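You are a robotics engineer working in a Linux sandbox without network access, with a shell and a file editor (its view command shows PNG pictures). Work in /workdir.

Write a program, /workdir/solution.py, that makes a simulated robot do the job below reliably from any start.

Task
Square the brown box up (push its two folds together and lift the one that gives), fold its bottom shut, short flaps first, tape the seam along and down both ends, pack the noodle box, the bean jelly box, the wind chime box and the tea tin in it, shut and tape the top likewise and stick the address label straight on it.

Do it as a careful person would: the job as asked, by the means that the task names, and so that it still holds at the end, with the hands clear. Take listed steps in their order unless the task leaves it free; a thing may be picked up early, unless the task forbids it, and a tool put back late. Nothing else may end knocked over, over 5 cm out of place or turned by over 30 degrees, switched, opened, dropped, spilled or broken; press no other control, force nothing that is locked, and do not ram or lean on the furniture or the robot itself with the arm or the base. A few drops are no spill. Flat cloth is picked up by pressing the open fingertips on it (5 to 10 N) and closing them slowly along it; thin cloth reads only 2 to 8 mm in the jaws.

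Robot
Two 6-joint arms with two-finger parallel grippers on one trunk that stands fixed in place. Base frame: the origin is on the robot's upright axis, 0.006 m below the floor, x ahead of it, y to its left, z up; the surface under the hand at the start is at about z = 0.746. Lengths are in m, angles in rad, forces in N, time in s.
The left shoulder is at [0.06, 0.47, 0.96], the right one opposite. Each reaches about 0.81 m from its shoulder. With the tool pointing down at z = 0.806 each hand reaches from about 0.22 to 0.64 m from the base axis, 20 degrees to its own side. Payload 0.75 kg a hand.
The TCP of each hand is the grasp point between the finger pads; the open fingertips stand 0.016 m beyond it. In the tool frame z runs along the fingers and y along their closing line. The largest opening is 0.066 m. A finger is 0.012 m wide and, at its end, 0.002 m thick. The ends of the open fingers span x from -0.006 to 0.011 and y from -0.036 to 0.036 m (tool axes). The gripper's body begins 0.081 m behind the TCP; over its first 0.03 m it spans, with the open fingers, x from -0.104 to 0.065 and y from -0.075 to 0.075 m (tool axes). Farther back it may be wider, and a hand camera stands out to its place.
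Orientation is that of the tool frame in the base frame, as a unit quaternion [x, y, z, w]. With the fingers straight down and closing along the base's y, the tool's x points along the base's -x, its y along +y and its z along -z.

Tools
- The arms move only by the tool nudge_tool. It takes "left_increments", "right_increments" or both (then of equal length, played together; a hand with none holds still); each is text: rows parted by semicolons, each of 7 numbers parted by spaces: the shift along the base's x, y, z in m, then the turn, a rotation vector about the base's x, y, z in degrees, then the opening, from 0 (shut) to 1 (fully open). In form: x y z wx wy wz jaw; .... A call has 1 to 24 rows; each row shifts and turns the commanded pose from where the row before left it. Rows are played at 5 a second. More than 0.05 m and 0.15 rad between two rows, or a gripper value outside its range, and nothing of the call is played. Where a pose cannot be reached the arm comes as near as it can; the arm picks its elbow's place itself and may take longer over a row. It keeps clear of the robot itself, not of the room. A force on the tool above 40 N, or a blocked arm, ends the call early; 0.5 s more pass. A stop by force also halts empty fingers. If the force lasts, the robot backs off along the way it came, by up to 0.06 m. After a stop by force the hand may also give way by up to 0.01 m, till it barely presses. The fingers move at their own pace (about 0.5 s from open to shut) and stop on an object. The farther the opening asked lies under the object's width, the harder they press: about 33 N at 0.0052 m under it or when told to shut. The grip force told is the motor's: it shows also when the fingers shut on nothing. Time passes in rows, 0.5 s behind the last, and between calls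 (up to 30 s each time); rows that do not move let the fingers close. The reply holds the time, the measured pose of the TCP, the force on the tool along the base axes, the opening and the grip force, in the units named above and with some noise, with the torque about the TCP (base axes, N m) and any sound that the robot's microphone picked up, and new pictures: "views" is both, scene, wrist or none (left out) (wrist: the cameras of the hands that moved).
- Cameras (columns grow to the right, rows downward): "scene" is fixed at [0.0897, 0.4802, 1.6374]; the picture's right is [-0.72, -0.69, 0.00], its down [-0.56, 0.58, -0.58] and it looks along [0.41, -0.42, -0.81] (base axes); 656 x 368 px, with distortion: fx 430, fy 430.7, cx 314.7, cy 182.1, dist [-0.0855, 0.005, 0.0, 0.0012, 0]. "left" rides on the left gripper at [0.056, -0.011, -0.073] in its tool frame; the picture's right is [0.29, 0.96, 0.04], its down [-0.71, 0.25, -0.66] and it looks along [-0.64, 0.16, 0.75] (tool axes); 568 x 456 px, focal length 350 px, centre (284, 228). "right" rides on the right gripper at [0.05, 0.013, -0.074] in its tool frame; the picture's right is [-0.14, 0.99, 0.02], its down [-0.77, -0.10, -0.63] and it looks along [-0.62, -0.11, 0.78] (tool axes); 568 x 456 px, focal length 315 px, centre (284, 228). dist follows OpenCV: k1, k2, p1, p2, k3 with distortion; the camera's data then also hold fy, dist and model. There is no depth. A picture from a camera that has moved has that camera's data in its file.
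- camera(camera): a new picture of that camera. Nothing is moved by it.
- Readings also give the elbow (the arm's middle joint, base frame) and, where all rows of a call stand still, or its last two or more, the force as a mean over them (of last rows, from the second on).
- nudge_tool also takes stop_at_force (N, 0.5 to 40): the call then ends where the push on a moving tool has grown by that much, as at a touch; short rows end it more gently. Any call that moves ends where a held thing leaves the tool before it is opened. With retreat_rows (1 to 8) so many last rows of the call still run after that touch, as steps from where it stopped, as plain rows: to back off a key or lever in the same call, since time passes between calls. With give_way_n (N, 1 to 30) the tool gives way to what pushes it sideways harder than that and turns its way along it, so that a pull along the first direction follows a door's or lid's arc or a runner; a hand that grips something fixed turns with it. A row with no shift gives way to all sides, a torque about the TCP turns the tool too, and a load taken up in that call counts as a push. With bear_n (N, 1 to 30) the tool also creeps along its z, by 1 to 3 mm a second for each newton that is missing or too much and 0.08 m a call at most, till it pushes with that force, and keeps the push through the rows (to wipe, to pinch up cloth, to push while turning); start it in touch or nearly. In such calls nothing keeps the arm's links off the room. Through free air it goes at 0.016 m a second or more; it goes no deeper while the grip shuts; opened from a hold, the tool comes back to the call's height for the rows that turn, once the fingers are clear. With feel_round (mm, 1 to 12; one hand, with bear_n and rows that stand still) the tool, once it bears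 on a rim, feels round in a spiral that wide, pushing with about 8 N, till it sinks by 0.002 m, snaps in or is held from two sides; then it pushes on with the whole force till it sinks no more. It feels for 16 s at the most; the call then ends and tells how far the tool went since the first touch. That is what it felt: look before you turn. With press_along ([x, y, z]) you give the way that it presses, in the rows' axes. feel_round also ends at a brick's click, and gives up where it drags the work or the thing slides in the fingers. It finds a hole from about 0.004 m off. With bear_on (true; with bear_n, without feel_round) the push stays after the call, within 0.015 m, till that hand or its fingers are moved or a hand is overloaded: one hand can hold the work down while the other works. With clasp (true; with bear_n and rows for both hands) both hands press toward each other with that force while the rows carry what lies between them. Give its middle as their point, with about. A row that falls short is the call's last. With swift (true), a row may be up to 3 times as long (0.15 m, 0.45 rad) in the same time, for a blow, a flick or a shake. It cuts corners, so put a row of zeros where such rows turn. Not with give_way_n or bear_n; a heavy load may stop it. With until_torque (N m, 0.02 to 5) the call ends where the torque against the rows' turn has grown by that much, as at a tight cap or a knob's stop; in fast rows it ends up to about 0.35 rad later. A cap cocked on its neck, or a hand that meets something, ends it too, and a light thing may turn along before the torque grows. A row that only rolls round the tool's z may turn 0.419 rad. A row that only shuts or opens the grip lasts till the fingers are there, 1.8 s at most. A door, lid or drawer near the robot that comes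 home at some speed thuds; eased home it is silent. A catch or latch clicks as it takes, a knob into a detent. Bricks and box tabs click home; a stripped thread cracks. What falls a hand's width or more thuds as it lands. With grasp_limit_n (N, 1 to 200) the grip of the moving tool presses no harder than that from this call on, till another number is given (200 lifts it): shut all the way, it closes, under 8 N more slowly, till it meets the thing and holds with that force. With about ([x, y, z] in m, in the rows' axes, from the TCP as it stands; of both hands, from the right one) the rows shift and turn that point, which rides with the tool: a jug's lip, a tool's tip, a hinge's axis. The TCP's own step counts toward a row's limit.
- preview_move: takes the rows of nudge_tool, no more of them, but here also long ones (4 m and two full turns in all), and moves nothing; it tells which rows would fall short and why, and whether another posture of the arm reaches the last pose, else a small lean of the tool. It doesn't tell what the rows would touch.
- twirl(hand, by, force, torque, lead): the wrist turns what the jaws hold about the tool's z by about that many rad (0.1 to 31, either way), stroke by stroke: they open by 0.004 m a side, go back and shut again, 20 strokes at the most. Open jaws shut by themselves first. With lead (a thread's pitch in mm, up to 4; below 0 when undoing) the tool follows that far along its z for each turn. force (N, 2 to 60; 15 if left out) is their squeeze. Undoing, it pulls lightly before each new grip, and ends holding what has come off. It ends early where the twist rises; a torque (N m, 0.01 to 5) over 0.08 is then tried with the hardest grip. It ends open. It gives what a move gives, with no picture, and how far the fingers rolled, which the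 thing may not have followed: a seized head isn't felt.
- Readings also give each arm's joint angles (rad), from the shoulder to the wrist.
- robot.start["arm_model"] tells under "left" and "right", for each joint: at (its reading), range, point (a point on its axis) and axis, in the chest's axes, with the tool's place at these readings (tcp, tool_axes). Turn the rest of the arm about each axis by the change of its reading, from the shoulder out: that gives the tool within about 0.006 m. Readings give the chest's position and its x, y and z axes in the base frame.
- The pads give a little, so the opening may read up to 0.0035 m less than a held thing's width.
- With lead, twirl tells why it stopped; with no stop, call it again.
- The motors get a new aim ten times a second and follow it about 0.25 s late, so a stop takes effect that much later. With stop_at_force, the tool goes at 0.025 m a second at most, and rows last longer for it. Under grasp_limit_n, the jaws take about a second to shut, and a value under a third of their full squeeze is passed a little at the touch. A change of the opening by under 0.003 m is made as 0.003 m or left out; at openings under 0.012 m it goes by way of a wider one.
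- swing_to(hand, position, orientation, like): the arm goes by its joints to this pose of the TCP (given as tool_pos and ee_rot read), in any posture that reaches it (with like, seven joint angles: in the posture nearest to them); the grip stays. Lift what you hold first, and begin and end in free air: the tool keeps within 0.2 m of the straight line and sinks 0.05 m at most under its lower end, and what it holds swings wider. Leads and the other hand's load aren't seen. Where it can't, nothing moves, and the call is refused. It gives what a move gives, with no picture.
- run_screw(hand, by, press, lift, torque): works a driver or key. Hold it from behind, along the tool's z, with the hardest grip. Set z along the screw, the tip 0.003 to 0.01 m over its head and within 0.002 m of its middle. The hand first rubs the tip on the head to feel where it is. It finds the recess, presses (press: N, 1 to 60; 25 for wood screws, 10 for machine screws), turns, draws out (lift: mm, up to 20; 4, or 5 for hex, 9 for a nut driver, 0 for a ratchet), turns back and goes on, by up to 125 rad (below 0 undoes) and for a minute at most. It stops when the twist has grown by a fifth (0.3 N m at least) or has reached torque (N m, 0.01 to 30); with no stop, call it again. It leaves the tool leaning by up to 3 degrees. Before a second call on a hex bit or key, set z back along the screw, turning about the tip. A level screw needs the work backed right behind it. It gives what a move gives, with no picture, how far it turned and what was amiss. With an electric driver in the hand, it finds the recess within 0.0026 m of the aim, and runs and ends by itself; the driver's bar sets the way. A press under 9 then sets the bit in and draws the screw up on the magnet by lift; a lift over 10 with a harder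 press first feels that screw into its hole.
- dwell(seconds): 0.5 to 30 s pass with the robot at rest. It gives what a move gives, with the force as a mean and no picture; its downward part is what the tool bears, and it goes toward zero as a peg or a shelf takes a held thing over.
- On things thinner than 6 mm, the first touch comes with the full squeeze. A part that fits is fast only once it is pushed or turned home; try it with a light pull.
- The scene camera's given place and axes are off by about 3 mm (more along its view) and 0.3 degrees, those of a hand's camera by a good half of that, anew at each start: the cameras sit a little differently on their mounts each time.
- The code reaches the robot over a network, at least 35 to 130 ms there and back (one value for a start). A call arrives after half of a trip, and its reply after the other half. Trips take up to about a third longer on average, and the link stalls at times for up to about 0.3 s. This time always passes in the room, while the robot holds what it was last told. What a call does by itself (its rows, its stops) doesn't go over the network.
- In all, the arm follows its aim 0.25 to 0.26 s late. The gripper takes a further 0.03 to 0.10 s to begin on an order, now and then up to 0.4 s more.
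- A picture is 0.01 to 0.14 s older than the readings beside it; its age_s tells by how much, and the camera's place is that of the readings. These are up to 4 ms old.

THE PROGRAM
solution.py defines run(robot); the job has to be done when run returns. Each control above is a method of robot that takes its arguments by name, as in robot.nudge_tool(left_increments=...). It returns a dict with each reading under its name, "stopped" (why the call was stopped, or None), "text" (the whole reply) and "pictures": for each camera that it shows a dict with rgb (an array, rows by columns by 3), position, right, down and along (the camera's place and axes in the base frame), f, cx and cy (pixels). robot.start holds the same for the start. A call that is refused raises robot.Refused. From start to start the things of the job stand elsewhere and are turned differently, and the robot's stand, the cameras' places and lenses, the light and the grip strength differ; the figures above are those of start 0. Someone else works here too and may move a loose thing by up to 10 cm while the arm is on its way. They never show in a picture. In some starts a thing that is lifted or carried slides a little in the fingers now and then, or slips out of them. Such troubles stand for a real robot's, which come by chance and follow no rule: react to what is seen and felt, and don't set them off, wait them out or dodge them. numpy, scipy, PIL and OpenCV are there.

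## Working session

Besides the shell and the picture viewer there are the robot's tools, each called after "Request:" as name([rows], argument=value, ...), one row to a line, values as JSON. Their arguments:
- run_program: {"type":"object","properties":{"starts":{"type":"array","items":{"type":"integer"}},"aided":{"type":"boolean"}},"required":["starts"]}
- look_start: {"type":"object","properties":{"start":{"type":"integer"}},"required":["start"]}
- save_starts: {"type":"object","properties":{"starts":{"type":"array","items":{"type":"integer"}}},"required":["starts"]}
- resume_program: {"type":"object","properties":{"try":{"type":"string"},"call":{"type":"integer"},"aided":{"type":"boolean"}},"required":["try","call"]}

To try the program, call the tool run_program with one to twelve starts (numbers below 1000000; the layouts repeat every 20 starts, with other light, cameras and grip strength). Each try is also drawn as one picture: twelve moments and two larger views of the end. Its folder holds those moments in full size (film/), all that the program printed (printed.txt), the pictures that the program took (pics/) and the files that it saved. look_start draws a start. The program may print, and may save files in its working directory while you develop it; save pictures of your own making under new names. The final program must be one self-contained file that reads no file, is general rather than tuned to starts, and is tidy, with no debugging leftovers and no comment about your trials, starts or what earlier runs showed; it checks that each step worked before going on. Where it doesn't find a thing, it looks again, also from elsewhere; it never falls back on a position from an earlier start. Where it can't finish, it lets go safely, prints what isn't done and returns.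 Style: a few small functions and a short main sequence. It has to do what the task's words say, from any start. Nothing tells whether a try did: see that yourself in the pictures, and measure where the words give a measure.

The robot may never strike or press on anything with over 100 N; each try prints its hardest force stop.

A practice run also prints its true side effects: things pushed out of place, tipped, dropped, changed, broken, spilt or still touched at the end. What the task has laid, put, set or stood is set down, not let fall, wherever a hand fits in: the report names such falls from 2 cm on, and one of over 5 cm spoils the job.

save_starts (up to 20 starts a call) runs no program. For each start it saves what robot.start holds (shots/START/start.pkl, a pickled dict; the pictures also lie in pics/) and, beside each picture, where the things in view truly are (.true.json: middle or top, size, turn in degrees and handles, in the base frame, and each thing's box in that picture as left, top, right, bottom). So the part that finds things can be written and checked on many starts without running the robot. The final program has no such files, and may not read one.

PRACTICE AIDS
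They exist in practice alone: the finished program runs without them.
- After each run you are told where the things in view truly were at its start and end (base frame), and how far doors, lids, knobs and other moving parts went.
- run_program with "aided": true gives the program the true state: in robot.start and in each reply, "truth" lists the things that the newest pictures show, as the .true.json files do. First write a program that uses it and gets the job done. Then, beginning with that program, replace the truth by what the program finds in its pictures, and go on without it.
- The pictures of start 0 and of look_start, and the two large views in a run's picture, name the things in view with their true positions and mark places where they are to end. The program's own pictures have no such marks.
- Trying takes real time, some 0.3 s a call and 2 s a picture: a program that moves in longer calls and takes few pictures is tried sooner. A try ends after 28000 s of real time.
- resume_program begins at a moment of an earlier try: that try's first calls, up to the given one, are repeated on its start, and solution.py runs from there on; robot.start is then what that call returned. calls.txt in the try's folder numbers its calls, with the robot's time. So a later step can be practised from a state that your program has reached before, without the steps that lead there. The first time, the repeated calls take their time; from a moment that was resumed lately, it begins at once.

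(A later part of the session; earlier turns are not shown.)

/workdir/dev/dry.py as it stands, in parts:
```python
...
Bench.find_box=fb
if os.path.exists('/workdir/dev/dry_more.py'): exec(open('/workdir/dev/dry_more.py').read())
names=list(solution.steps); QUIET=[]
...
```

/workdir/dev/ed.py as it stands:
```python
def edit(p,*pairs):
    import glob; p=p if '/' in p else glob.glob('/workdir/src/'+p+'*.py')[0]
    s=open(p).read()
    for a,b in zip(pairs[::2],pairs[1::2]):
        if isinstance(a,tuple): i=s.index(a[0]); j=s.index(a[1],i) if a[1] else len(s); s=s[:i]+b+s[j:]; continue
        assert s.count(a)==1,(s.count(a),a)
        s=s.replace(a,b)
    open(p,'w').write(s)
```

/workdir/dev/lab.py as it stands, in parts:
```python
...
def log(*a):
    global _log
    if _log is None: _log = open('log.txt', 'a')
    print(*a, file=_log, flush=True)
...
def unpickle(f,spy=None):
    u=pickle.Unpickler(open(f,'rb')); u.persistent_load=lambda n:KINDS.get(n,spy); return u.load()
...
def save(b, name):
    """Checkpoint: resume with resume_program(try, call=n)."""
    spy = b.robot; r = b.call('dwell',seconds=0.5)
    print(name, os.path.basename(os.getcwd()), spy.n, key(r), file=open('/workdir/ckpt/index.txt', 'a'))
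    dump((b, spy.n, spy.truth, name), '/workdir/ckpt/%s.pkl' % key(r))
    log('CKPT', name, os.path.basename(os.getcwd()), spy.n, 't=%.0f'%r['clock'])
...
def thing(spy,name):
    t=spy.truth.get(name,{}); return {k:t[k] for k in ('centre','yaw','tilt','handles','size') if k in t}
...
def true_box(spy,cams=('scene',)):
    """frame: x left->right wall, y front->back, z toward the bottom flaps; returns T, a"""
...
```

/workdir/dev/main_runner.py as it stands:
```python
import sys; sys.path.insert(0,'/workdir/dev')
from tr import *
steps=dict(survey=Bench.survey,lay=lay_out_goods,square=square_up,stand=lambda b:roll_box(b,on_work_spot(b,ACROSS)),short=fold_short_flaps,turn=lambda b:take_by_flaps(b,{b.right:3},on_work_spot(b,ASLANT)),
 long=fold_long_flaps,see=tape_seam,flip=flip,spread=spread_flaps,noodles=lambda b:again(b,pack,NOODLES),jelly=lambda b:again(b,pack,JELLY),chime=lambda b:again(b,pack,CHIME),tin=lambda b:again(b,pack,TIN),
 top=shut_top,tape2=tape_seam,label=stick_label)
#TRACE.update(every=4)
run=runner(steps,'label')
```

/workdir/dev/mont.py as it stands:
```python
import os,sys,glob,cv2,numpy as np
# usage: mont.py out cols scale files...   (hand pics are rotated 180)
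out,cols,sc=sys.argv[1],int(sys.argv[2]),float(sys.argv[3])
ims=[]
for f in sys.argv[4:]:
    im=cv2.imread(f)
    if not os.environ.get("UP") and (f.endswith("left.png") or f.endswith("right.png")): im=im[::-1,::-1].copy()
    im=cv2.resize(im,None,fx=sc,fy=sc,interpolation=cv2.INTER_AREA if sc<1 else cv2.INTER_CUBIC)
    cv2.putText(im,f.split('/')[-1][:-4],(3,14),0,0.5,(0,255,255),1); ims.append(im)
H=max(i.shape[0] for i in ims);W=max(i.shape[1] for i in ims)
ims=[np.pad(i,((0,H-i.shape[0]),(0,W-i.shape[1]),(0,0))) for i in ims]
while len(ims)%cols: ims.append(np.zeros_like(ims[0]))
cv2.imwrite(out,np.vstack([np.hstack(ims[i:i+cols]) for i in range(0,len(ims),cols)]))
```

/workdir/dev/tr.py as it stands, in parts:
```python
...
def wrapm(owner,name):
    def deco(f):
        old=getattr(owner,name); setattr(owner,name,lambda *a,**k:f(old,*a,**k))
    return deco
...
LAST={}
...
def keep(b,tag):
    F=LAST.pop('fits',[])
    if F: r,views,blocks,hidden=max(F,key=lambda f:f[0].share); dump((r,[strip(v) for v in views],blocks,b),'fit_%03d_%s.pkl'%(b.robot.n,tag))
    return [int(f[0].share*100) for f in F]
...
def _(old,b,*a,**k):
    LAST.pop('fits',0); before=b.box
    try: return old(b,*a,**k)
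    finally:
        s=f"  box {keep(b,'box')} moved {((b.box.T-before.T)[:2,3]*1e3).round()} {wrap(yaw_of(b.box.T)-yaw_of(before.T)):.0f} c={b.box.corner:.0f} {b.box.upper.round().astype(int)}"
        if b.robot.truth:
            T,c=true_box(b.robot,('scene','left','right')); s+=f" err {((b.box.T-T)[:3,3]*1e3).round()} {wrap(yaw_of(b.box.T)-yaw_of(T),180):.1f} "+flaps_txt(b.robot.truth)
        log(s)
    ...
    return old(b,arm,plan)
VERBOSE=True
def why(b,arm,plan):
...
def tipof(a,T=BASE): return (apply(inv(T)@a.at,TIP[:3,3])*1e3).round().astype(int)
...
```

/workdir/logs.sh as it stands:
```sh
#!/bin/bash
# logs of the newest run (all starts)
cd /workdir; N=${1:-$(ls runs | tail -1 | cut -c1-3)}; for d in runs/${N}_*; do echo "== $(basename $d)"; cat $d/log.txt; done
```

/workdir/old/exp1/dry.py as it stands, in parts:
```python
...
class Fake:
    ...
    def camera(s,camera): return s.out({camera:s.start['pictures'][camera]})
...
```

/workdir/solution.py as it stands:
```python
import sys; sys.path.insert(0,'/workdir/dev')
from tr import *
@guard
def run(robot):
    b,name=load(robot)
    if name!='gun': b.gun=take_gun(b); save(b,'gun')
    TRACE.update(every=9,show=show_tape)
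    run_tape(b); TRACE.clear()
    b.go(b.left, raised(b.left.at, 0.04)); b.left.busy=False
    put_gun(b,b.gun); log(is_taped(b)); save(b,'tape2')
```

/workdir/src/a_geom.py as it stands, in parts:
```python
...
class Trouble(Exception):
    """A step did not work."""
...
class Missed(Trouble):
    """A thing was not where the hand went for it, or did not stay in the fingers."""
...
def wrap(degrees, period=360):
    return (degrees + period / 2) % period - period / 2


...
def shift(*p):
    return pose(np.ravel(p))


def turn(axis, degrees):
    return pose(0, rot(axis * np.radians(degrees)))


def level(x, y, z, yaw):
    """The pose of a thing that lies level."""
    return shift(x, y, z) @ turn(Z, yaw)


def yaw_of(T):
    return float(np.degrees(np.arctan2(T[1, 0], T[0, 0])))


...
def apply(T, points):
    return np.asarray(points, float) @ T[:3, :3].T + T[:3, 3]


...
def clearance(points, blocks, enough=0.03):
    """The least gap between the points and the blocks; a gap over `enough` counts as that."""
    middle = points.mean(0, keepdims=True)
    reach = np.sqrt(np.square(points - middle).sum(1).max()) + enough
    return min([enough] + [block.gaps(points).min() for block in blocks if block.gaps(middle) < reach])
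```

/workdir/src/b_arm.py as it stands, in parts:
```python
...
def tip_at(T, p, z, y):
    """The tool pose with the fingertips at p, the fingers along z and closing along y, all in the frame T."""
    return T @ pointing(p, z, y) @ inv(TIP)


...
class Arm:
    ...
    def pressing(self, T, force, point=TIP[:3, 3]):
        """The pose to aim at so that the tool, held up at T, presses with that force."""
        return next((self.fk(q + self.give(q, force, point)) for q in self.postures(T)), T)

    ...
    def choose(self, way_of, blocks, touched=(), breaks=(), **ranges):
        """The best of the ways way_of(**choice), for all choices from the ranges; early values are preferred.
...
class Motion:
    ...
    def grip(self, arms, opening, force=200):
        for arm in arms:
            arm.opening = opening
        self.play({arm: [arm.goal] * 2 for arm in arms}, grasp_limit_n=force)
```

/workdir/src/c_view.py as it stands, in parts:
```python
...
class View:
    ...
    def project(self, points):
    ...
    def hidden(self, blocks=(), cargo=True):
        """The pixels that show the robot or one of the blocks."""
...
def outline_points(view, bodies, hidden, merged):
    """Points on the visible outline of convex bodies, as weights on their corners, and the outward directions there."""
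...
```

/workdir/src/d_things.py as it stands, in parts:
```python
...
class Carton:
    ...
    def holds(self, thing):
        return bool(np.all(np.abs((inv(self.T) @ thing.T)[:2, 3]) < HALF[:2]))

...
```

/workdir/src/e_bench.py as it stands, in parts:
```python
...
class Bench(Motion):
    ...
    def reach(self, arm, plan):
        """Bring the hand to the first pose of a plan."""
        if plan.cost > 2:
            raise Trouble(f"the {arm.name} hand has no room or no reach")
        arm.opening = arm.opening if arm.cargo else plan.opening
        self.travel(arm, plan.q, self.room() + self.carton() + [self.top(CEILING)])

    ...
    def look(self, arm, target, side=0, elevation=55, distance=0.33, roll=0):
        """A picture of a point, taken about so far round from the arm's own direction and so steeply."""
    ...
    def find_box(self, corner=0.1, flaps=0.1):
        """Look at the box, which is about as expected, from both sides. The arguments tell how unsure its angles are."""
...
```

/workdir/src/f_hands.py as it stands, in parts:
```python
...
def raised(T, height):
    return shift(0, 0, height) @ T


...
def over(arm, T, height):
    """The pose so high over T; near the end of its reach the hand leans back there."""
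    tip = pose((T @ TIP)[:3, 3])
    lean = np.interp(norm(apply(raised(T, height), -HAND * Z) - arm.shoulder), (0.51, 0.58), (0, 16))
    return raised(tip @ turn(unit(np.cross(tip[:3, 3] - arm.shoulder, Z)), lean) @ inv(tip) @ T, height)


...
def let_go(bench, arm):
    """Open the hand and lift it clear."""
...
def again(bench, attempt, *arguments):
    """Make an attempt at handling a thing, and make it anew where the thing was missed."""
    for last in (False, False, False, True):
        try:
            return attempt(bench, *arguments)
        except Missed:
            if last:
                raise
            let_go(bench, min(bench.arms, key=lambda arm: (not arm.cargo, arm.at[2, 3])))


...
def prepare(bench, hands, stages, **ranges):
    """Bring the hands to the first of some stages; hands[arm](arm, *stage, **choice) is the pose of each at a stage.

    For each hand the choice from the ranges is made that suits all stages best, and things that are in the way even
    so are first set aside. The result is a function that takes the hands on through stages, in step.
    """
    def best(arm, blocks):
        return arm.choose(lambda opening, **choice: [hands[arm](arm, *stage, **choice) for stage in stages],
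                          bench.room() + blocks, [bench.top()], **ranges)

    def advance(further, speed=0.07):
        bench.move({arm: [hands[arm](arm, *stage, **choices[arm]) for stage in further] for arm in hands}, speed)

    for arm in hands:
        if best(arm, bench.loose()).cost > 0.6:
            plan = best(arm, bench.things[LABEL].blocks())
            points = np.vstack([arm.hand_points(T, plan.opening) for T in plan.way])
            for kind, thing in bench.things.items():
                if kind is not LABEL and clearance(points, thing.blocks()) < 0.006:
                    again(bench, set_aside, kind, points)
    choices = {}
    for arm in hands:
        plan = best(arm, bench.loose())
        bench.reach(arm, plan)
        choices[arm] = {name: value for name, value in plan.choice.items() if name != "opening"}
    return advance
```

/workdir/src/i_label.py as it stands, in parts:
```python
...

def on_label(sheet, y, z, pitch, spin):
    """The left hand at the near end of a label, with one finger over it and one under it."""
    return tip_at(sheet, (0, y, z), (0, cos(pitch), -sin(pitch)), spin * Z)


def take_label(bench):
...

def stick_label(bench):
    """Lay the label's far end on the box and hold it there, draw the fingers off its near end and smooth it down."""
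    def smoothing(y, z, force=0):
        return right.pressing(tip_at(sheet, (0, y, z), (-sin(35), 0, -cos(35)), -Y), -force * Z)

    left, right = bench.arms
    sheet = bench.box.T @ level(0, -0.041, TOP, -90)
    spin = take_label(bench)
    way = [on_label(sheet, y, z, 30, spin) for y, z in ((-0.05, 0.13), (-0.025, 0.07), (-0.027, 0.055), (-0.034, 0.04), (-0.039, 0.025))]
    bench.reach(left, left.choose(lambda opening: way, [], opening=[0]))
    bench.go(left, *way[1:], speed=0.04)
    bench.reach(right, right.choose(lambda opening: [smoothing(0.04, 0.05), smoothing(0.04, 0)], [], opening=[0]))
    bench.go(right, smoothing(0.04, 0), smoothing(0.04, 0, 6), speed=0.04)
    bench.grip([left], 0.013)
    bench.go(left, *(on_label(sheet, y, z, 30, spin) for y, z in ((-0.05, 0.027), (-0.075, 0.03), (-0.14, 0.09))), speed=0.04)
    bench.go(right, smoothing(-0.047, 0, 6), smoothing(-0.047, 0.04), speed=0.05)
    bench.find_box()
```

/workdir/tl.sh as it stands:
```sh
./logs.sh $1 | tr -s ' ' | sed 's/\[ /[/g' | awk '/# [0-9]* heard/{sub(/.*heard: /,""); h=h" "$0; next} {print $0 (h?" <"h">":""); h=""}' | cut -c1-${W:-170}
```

View /workdir/tmp/a.png

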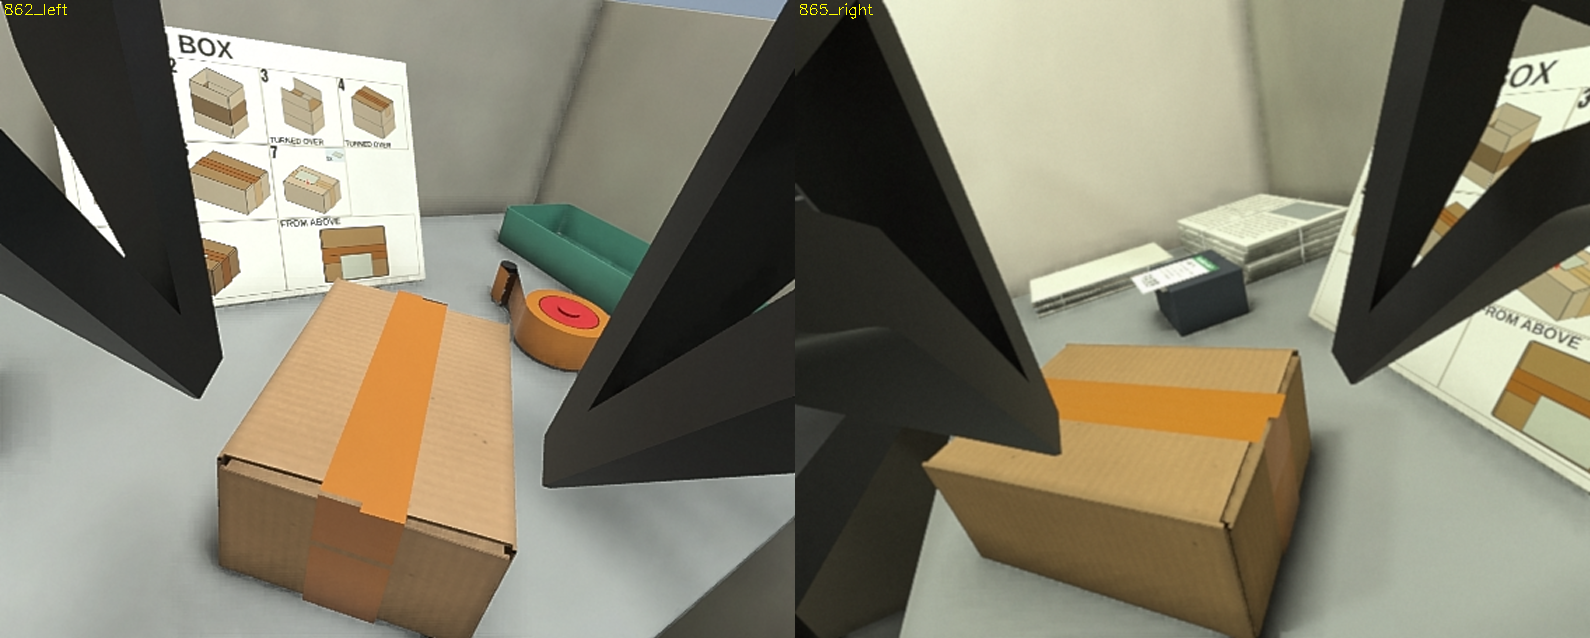

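```bash
cd /workdir && cp dev/main_runner.py solution.py && python3 - <<'E'
import sys; sys.path.insert(0,'dev')
from ed import edit
edit('h','[(-END, -0.019, 180, 57, 7), (-END, -DOWN_ENDS, 180, 52, 7)]','[(-END, -0.019, 180, 57, 6), (-END, 0.002 - DOWN_ENDS, 180, 52, 6)]')
E
cat >> solution.py <<'E'
@wrapm(Motion,'go')
def _(old,m,arm,*w,**k):
    old(m,arm,*w,**k); m.robot.camera(camera='left'); t=m.robot.truth['address label']
    log(m.robot.n,arm.name,tipof(arm,m.box.T@shift(0,0,TOP)),err(arm),'w%.1f'%(arm.width*1e3),((apply(inv(m.box.T),t['centre'])-TOP*Z)*1e3).round(),t['yaw'],t['tilt'],t['foot_top_z'])
E
python3 -c "
from PIL import Image
m=Image.open('runs/106_start19/film.png'); print(m.size); m.crop((0,m.height-520,m.width,m.height)).save('tmp/a.png')"
```

```text
(1280, 1000)
```

View /workdir/tmp/a.png

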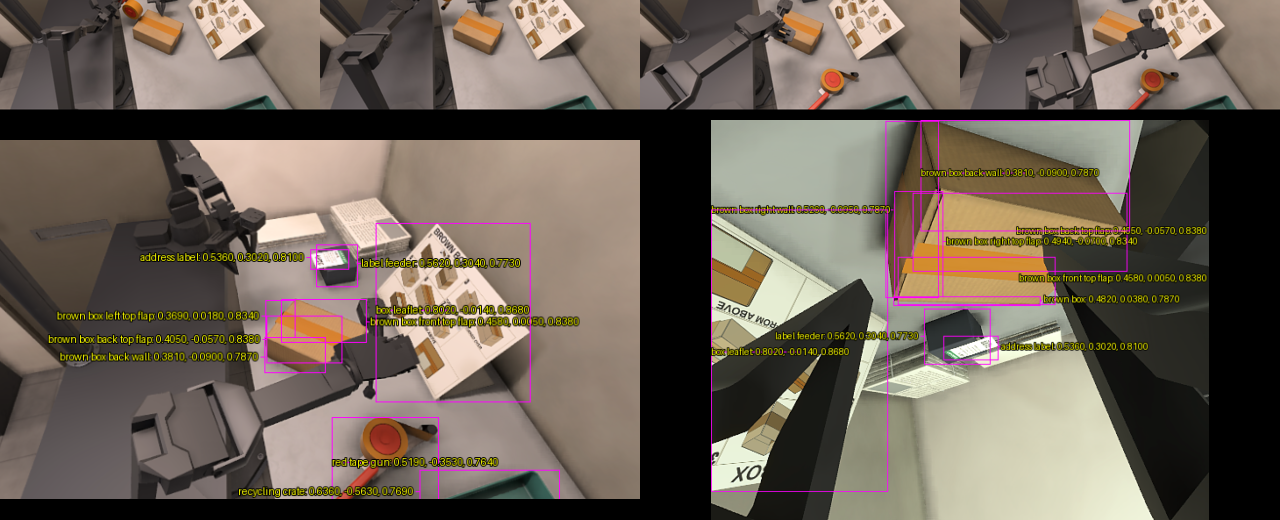

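Request:
resume_program(try="106_start19", call=791, aided=true)

```text
start 19: the program ran to its end; ended at 1282 s after 38 calls; force stops 0; side effects: none; picture: runs/107_start19/film.png
truly, at the start (base frame, m): brown box middle [0.409, 0.058, 0.737], turned -84.0 degrees; noodle box middle [0.474, 0.418, 0.751], turned 100.0 degrees; brown box inside top [0.365, 0.054, 0.819], turned -84.0 degrees; bean jelly box middle [0.222, 0.46, 0.75], turned -173.0 degrees; wind chime box middle [0.298, 0.264, 0.762], turned -18.0 degrees; tea tin middle [0.319, -0.286, 0.77], turned -88.0 degrees; address label middle [0.536, 0.302, 0.81], turned -84.0 degrees; brown box back bottom flap middle [0.334, -0.11, 0.746], turned to 0.0 degrees (shut 90.0, open 0.0); brown box front bottom flap middle [0.318, 0.049, 0.737], turned to 0.0 degrees (shut 90.0, open 0.0); brown box back wall middle [0.425, -0.101, 0.746], turned to 178.0 degrees (shut 90.0, open 0.0); brown box left bottom flap middle [0.319, 0.085, 0.744], turned to 0.0 degrees (shut 90.0, open 0.0); brown box left wall middle [0.406, 0.093, 0.744], turned to 2.0 degrees (shut 90.0, open 0.0); brown box back top flap middle [0.516, -0.092, 0.746], turned to 0.0 degrees (shut 90.0, open 0.0); brown box front top flap middle [0.5, 0.067, 0.737], turned to 0.0 degrees (shut 90.0, open 0.0); brown box left top flap middle [0.493, 0.102, 0.744], turned to 0.0 degrees (shut 90.0, open 0.0); label feeder middle [0.562, 0.304, 0.773], turned -84.0 degrees
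truly, at the end (base frame, m): brown box middle [0.453, 0.063, 0.787], turned -43.0 degrees; address label middle [0.368, -0.023, 0.84], turned -133.0 degrees; brown box left top flap middle [0.338, 0.055, 0.834], turned to 89.9 degrees (shut 90.0, open 0.0); brown box front top flap middle [0.426, 0.033, 0.838], turned to 90.2 degrees (shut 90.0, open 0.0); brown box back top flap middle [0.366, -0.023, 0.838], turned to 90.2 degrees (shut 90.0, open 0.0); brown box back wall middle [0.338, -0.053, 0.787], turned to 87.9 degrees (shut 90.0, open 0.0); brown box right top flap middle [0.453, -0.046, 0.834], turned to 89.9 degrees (shut 90.0, open 0.0); brown box right wall middle [0.482, -0.074, 0.787], turned to 92.1 degrees (shut 90.0, open 0.0); red tape gun middle [0.519, -0.353, 0.764], turned 31.0 degrees; label feeder middle [0.562, 0.304, 0.773], turned -84.0 degrees
truly, parts that move: brown box back bottom flap turns from 90 (shut) to 0 (open) degrees: 0 at the start, 0 to 0 on the way, 0 at the end; brown box front bottom flap turns from 90 (shut) to 0 (open) degrees: 0 at the start, 0 to 0 on the way, 0 at the end; brown box back wall turns from 90 (shut) to 0 (open) degrees: 178 at the start, 87.9 to 178 on the way, 87.9 at the end; brown box left bottom flap turns from 90 (shut) to 0 (open) degrees: 0 at the start, 0 to 0 on the way, 0 at the end; brown box left wall turns from 90 (shut) to 0 (open) degrees: 2 at the start, 2 to 92.1 on the way, 92.1 at the end; brown box back top flap turns from 90 (shut) to 0 (open) degrees: 0 at the start, 0 to 90.3 on the way, 90.2 at the end; brown box front top flap turns from 90 (shut) to 0 (open) degrees: 0 at the start, 0 to 90.3 on the way, 90.2 at the end; brown box left top flap turns from 90 (shut) to 0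 (open) degrees: 0 at the start, 0 to 90 on the way, 89.9 at the end
```

```bash
cd /workdir && ./tl.sh; d=$(ls -d runs/* | tail -1); python3 dev/mont.py tmp/b.png 4 .8 $(ls $d/pics/*left.png | tail -12)
```

```text
== 107_start19
 locate address [9 -7 -1] 0.93 near
 plan left 0.05 open=0.033 pitc=25 spin=1 
800 left [-163 276 -22] [2.1 -2. 2.1] w33.0 [-121. 327. -34.] -84.0 0 [0.81, 0.811]
803 left [-141 297 -34] [0.6 -1.2 1.3] w33.0 [-121. 327. -34.] -84.0 0 [0.81, 0.811]
806 left [-184 260 75] [0.2 0.2 -1. ] w0.2 [-171. 282. 49.] -85.0 39 [0.859, 0.926]
 plan left 0.03 open=0 
809 left [-36 -40 27] [3. -0.9 2. ] w0.2 [-4. -37. 15.] -126.0 19 [0.84, 0.878]
 plan right 0.11 open=0 
812 right [37 -41 0] [0.3 4.3 9.3] w0.0 [-5. -38. 14.] -126.0 28 [0.84, 0.877]
815 left [-138 -40 88] [2.3 -0.3 -2.4] w13.3 [-10. -38. -3.] -126.0 4 [0.84, 0.843]
817 right [-50 -41 38] [-2.4 1.8 -1.6] w0.0 [-61. -34. -4.] -133.0 0 [0.84, 0.841]
 box [74] moved [-36. 30.] -6 c=87 [90 90 90 90] err [6. -7. 3.] -0.3 c=92 b[90 90 90 90] t[90 90 90 90]
CKPT label 107_start19 829 t=1282
```

View /workdir/tmp/b.png

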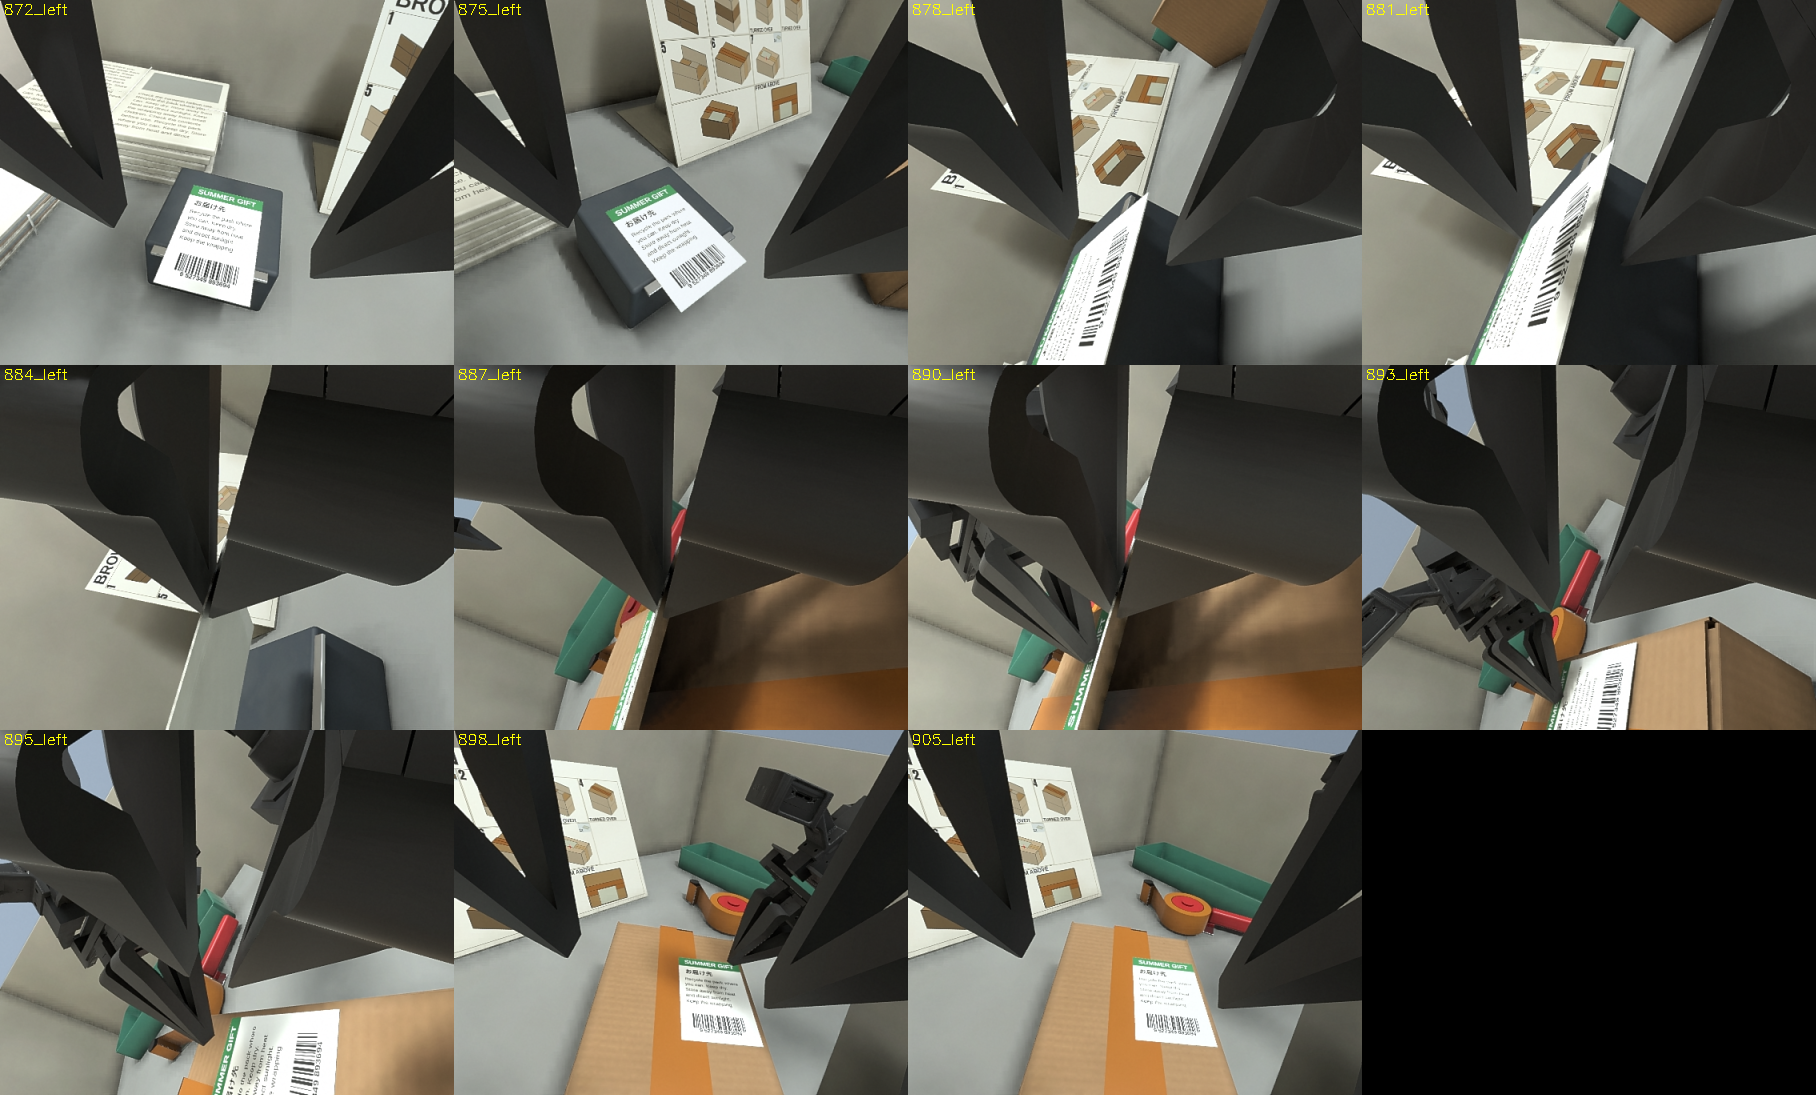

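```bash
cd /workdir && python3 - <<'E'
import sys; sys.path.insert(0,'dev')
from ed import edit
edit('i',('def stick_label',''),'''def label_error(bench, place, slope):
    """How the label lies against its place, with its far end on the box and its near end raised by about that slope."""
    def sheet(values):
        far_end = shift(SHEET.size * Y / 2)
        return [SHEET._replace(T=place @ level(*values[:2], 0, values[2]) @ far_end @ turn(X, -values[3]) @ inv(far_end))]

    for side in (15, -15):
        view = bench.look(bench.right, place[:3, 3], side, 60, 0.3)
        result = fit([view], sheet, vec(0, 0, 0, slope), vec(0.012, 0.012, 10, 0.1 + slope / 10), LABEL.colour, [view.hidden()],
                     (40, 20, 10, 5, 3))
        if result.share > 0.35:
            return level(*result.values[:2], 0, result.values[2])
    raise Missed("the label is not seen over the box")


def offer_label(bench, place):
    """Bring the label's far end down on its place. The result gives the hand's pose at a point along the label."""
    def hand(y, z):
        return on_label(aim, y, z, 30, spin)

    arm, spin, aim = bench.left, take_label(bench), place
    stages = (-0.05, 0.13), (-0.021, 0.07), (-0.023, 0.055), (-0.03, 0.04), (-0.035, 0.025)
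    bench.reach(arm, arm.choose(lambda opening: [hand(*stage) for stage in stages], [], opening=[0]))
    for _ in range(3):
        bench.go(arm, *(hand(*stage) for stage in stages[1:]), speed=0.04)
        error = label_error(bench, place, 18)
        if max(np.abs(vec(*error[:2, 3], yaw_of(error))) / (0.004, 0.012, 2)) < 1:
            return hand
        bench.go(arm, hand(*stages[1]), speed=0.04)
        aim = aim @ inv(error)
    raise Trouble("the label does not come straight")


def stick_label(bench):
    """Hold the label's far end down, draw the fingers off its near end, and press it on all over."""
    def dab(x, y):
        T = tip_at(place, (x, y, 0), (-sin(30), 0, -cos(30)), -Y)
        return [raised(T, 0.012), T, right.pressing(T, -7 * Z), raised(T, 0.012)]

    left, right = bench.arms
    place = bench.box.T @ level(0, -0.039, TOP, -90)
    hand = again(bench, offer_label, place)
    above, *down, _ = dab(0, 0.04)
    bench.reach(right, right.choose(lambda opening: [raised(above, 0.05), *down], [], opening=[0]))
    bench.go(right, *down, speed=0.04)
    bench.grip([left], 0.013)
    bench.go(left, hand(-0.047, 0.027), hand(-0.072, 0.03), hand(-0.14, 0.09), speed=0.04)
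    for y, x in itertools.product(np.linspace(0.044, -0.044, 5), (-0.02, 0.02)):
        bench.go(right, raised(right.at, 0.01), *dab(x, y)[:-1], speed=0.05)
    bench.go(right, raised(right.at, 0.05))
    if abs(yaw_of(label_error(bench, bench.find_box().T @ level(0, -0.039, TOP, -90), 0))) > 5:
        raise Trouble("the label is not straight")


''',
'return [raised(T, 0.012), T, right.pressing(T, -7 * Z), raised(T, 0.012)]','return [raised(T, 0.012), T, right.pressing(T, -7 * Z)]',
'above, *down, _ = dab','above, *down = dab','*dab(x, y)[:-1]','*dab(x, y)',
'bench.box.T @ level(0, -0.039, TOP, -90)\n    hand','bench.box.T @ LABEL_PLACE\n    hand',
'bench.find_box().T @ level(0, -0.039, TOP, -90)','bench.find_box().T @ LABEL_PLACE',
'def on_label(','''LABEL_PLACE = level(0, -0.039, TOP, -90)  # on the near flap, along the seam, as the leaflet shows


def on_label(''')
edit('f','let_go(bench, min(bench.arms, key=lambda arm: (not arm.cargo, arm.at[2, 3])))','let_go(bench, min(bench.arms, key=lambda arm: (arm.busy, not arm.cargo, arm.at[2, 3])))',
'if kind is not LABEL and clearance(points','if kind is not LABEL and not bench.box.holds(thing) and clearance(points')
edit('d','return bool(np.all(np.abs((inv(self.T) @ thing.T)[:2, 3]) < HALF[:2]))','return self.lower.min() > 45 and np.all(np.abs((inv(self.T) @ thing.T)[:2, 3]) < HALF[:2])')
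open('/workdir/dev/tr.py','a').write('''@wrapm(lab,'label_error')
def _(old,b,place,slope):
    LAST.pop('fits',0); E=BASE
    try: E=old(b,place,slope); return E
    finally:
        s=f"  label {keep(b,'label')} {(E[:2,3]*1e3).round()} {yaw_of(E):.1f}"
        if b.robot.truth:
            T,c=true_box(b.robot); T=T@turn(X,180*(T[2,2]<0)); t=b.robot.truth['address label']
            s+=f" true {(apply(inv(T@LABEL_PLACE),t['centre'])*1e3).round()} {wrap(t['yaw']-yaw_of(T@LABEL_PLACE)):.1f} tilt {t['tilt']} {t['foot_top_z']}"
        log(s)
''')
open('/workdir/dev/dry_more.py','a').write('lab.label_error=lambda b,place,slope:(b.look(b.right,place[:3,3],15,60,.3),BASE)[1]\n')
edit('/workdir/dev/tr.py',"true_box(b.robot,('scene','left','right')); s+=","true_box(b.robot); s+=")
E
cp dev/main_runner.py solution.py; python3 dev/dry.py +tape2:label 5 6 14 19
```

```text
5 t=202 cpu=3 [tape2] | [label] | HANDS 17 stick_label:76 8/12
6 t=204 cpu=3 [tape2] | [label] | HANDS 17 stick_label:76 8/12
14 t=210 cpu=3 [tape2] | [label] | HANDS 17 stick_label:76 8/12
19 t=202 cpu=3 [tape2] | [label] | HANDS 17 stick_label:76 8/12
```

Request:
resume_program(try="106_start19", call=791, aided=true)

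```text
start 19: the program ran to its end; ended at 1313 s after 47 calls; force stops 0; side effects: none; picture: runs/108_start19/film.png
truly, at the start (base frame, m): brown box middle [0.409, 0.058, 0.737], turned -84.0 degrees; noodle box middle [0.474, 0.418, 0.751], turned 100.0 degrees; brown box inside top [0.365, 0.054, 0.819], turned -84.0 degrees; bean jelly box middle [0.222, 0.46, 0.75], turned -173.0 degrees; wind chime box middle [0.298, 0.264, 0.762], turned -18.0 degrees; tea tin middle [0.319, -0.286, 0.77], turned -88.0 degrees; address label middle [0.536, 0.302, 0.81], turned -84.0 degrees; brown box back bottom flap middle [0.334, -0.11, 0.746], turned to 0.0 degrees (shut 90.0, open 0.0); brown box front bottom flap middle [0.318, 0.049, 0.737], turned to 0.0 degrees (shut 90.0, open 0.0); brown box back wall middle [0.425, -0.101, 0.746], turned to 178.0 degrees (shut 90.0, open 0.0); brown box left bottom flap middle [0.319, 0.085, 0.744], turned to 0.0 degrees (shut 90.0, open 0.0); brown box left wall middle [0.406, 0.093, 0.744], turned to 2.0 degrees (shut 90.0, open 0.0); brown box back top flap middle [0.516, -0.092, 0.746], turned to 0.0 degrees (shut 90.0, open 0.0); brown box front top flap middle [0.5, 0.067, 0.737], turned to 0.0 degrees (shut 90.0, open 0.0); brown box left top flap middle [0.493, 0.102, 0.744], turned to 0.0 degrees (shut 90.0, open 0.0); label feeder middle [0.562, 0.304, 0.773], turned -84.0 degrees
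truly, at the end (base frame, m): brown box middle [0.482, 0.038, 0.787], turned -36.0 degrees; address label middle [0.411, -0.058, 0.84], turned -126.0 degrees; brown box back top flap middle [0.404, -0.058, 0.838], turned to 90.2 degrees (shut 90.0, open 0.0); brown box left top flap middle [0.369, 0.017, 0.834], turned to 89.9 degrees (shut 90.0, open 0.0); brown box left wall middle [0.337, 0.043, 0.787], turned to 92.1 degrees (shut 90.0, open 0.0); brown box back wall middle [0.38, -0.091, 0.787], turned to 87.9 degrees (shut 90.0, open 0.0); brown box right top flap middle [0.494, -0.07, 0.834], turned to 89.9 degrees (shut 90.0, open 0.0); brown box front top flap middle [0.458, 0.005, 0.838], turned to 90.2 degrees (shut 90.0, open 0.0); brown box right wall middle [0.525, -0.095, 0.787], turned to 92.1 degrees (shut 90.0, open 0.0); red tape gun middle [0.519, -0.353, 0.764], turned 31.0 degrees; label feeder middle [0.562, 0.304, 0.773], turned -84.0 degrees
truly, parts that move: brown box back bottom flap turns from 90 (shut) to 0 (open) degrees: 0 at the start, 0 to 0 on the way, 0 at the end; brown box front bottom flap turns from 90 (shut) to 0 (open) degrees: 0 at the start, 0 to 0 on the way, 0 at the end; brown box back wall turns from 90 (shut) to 0 (open) degrees: 178 at the start, 87.9 to 178 on the way, 87.9 at the end; brown box left bottom flap turns from 90 (shut) to 0 (open) degrees: 0 at the start, 0 to 0 on the way, 0 at the end; brown box left wall turns from 90 (shut) to 0 (open) degrees: 2 at the start, 2 to 92.1 on the way, 92.1 at the end; brown box back top flap turns from 90 (shut) to 0 (open) degrees: 0 at the start, 0 to 90.2 on the way, 90.2 at the end; brown box front top flap turns from 90 (shut) to 0 (open) degrees: 0 at the start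, 0 to 90.2 on the way, 90.2 at the end; brown box left top flap turns from 90 (shut) to 0 (open) degrees: 0 at the start, 0 to 90 on the way, 89.9 at the end
```

```bash
cd /workdir && ./tl.sh; cat > dev/showfit.py <<'E'
"""showfit.py cols scale files...: overlays of saved fits -> tmp/a.png"""
import sys; sys.path.insert(0,'/workdir/dev')
from tr import *
cols,s=int(sys.argv[1]),float(sys.argv[2]); ims=[]
for f in sys.argv[3:]:
    r,views,blocks,b=unpickle(f)
    for v in views:
        im=cv2.resize(v.raw[...,::-1],None,fx=s,fy=s); C=[k.corners for k in blocks]
        w,n=outline_points(v,C,v.hidden(cargo=False),True)
        for p in v.project(w@np.vstack(C)) if len(w) else []: cv2.circle(im,tuple(np.int32(p*s)),1,(255,0,255),-1)
        o=np.zeros((int(456*s)+1,int(656*s)+1,3),np.uint8); o[:im.shape[0],:im.shape[1]]=im; cv2.putText(o,f.split('runs/')[-1],(2,12),0,.4,(0,255,255)); ims.append(o)
ims+=[o*0]*(-len(ims)%cols)
cv2.imwrite('/workdir/tmp/a.png',np.vstack([np.hstack(ims[i:i+cols]) for i in range(0,len(ims),cols)]))
E
python3 dev/showfit.py 2 1 $(ls -d runs/* | tail -1)/fit*label.pkl
```

```text
== 108_start19
 locate address [9 -7 -1] 0.93 near
 plan left 0.05 open=0.033 pitc=25 spin=1 
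 plan left 0.03 open=0 
 label [57] [4. 3.] -0.2 true [-2. 8. 17.] -0.9 tilt 19 [0.84, 0.877]
 plan right 0.02 open=0 
 box [87] moved [-0. -0.] 0 c=87 [90 90 90 90] err [6. -7. 3.] -0.4 c=92 b[90 90 90 90] t[90 90 90 90]
 label [85] [0. 1.] -0.0 true [-2. 3. -2.] 0.3 tilt 0 [0.84, 0.84]
CKPT label 108_start19 838 t=1313
```

View /workdir/tmp/a.png

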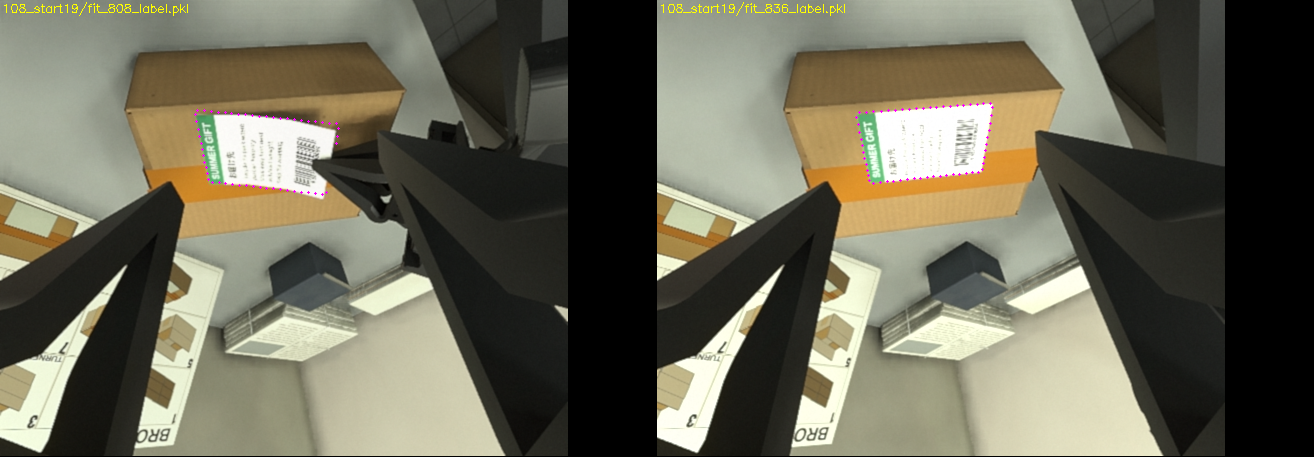

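```bash
cd /workdir && python3 - <<'E'
import sys; sys.path.insert(0,'dev')
from ed import edit
edit('i','level(*values[:2], 0, values[2]) @ far_end','level(*values[:2], 0.01 * sin(slope), values[2]) @ far_end','(0.004, 0.012, 2)','(0.005, 0.012, 2)')
edit('/workdir/dev/tr.py','VERBOSE=True','VERBOSE=False')
E
cat > st.sh <<'E'
#!/bin/bash
# status of each start in a run
cd /workdir; N=${1:-$(ls runs | tail -1 | cut -c1-3)}
for d in $(ls -dv runs/${N}_*); do echo "== $(basename $d) $(grep CKPT $d/log.txt | tail -1 | cut -d' ' -f2,4,5) $(grep -o 'heard.*' $d/log.txt | grep -o '[a-z]*' | grep -v 'heard\|rip' | sort | uniq -c | tr -s ' \n' ' ') !$(grep -c '^  !' $d/log.txt)"
grep -q FAIL $d/log.txt && tail -${T:-3} $d/log.txt | grep -v CKPT | tr -s ' ' | cut -c1-${W:-230}; done
E
chmod +x st.sh
```

```text
(no output)
```

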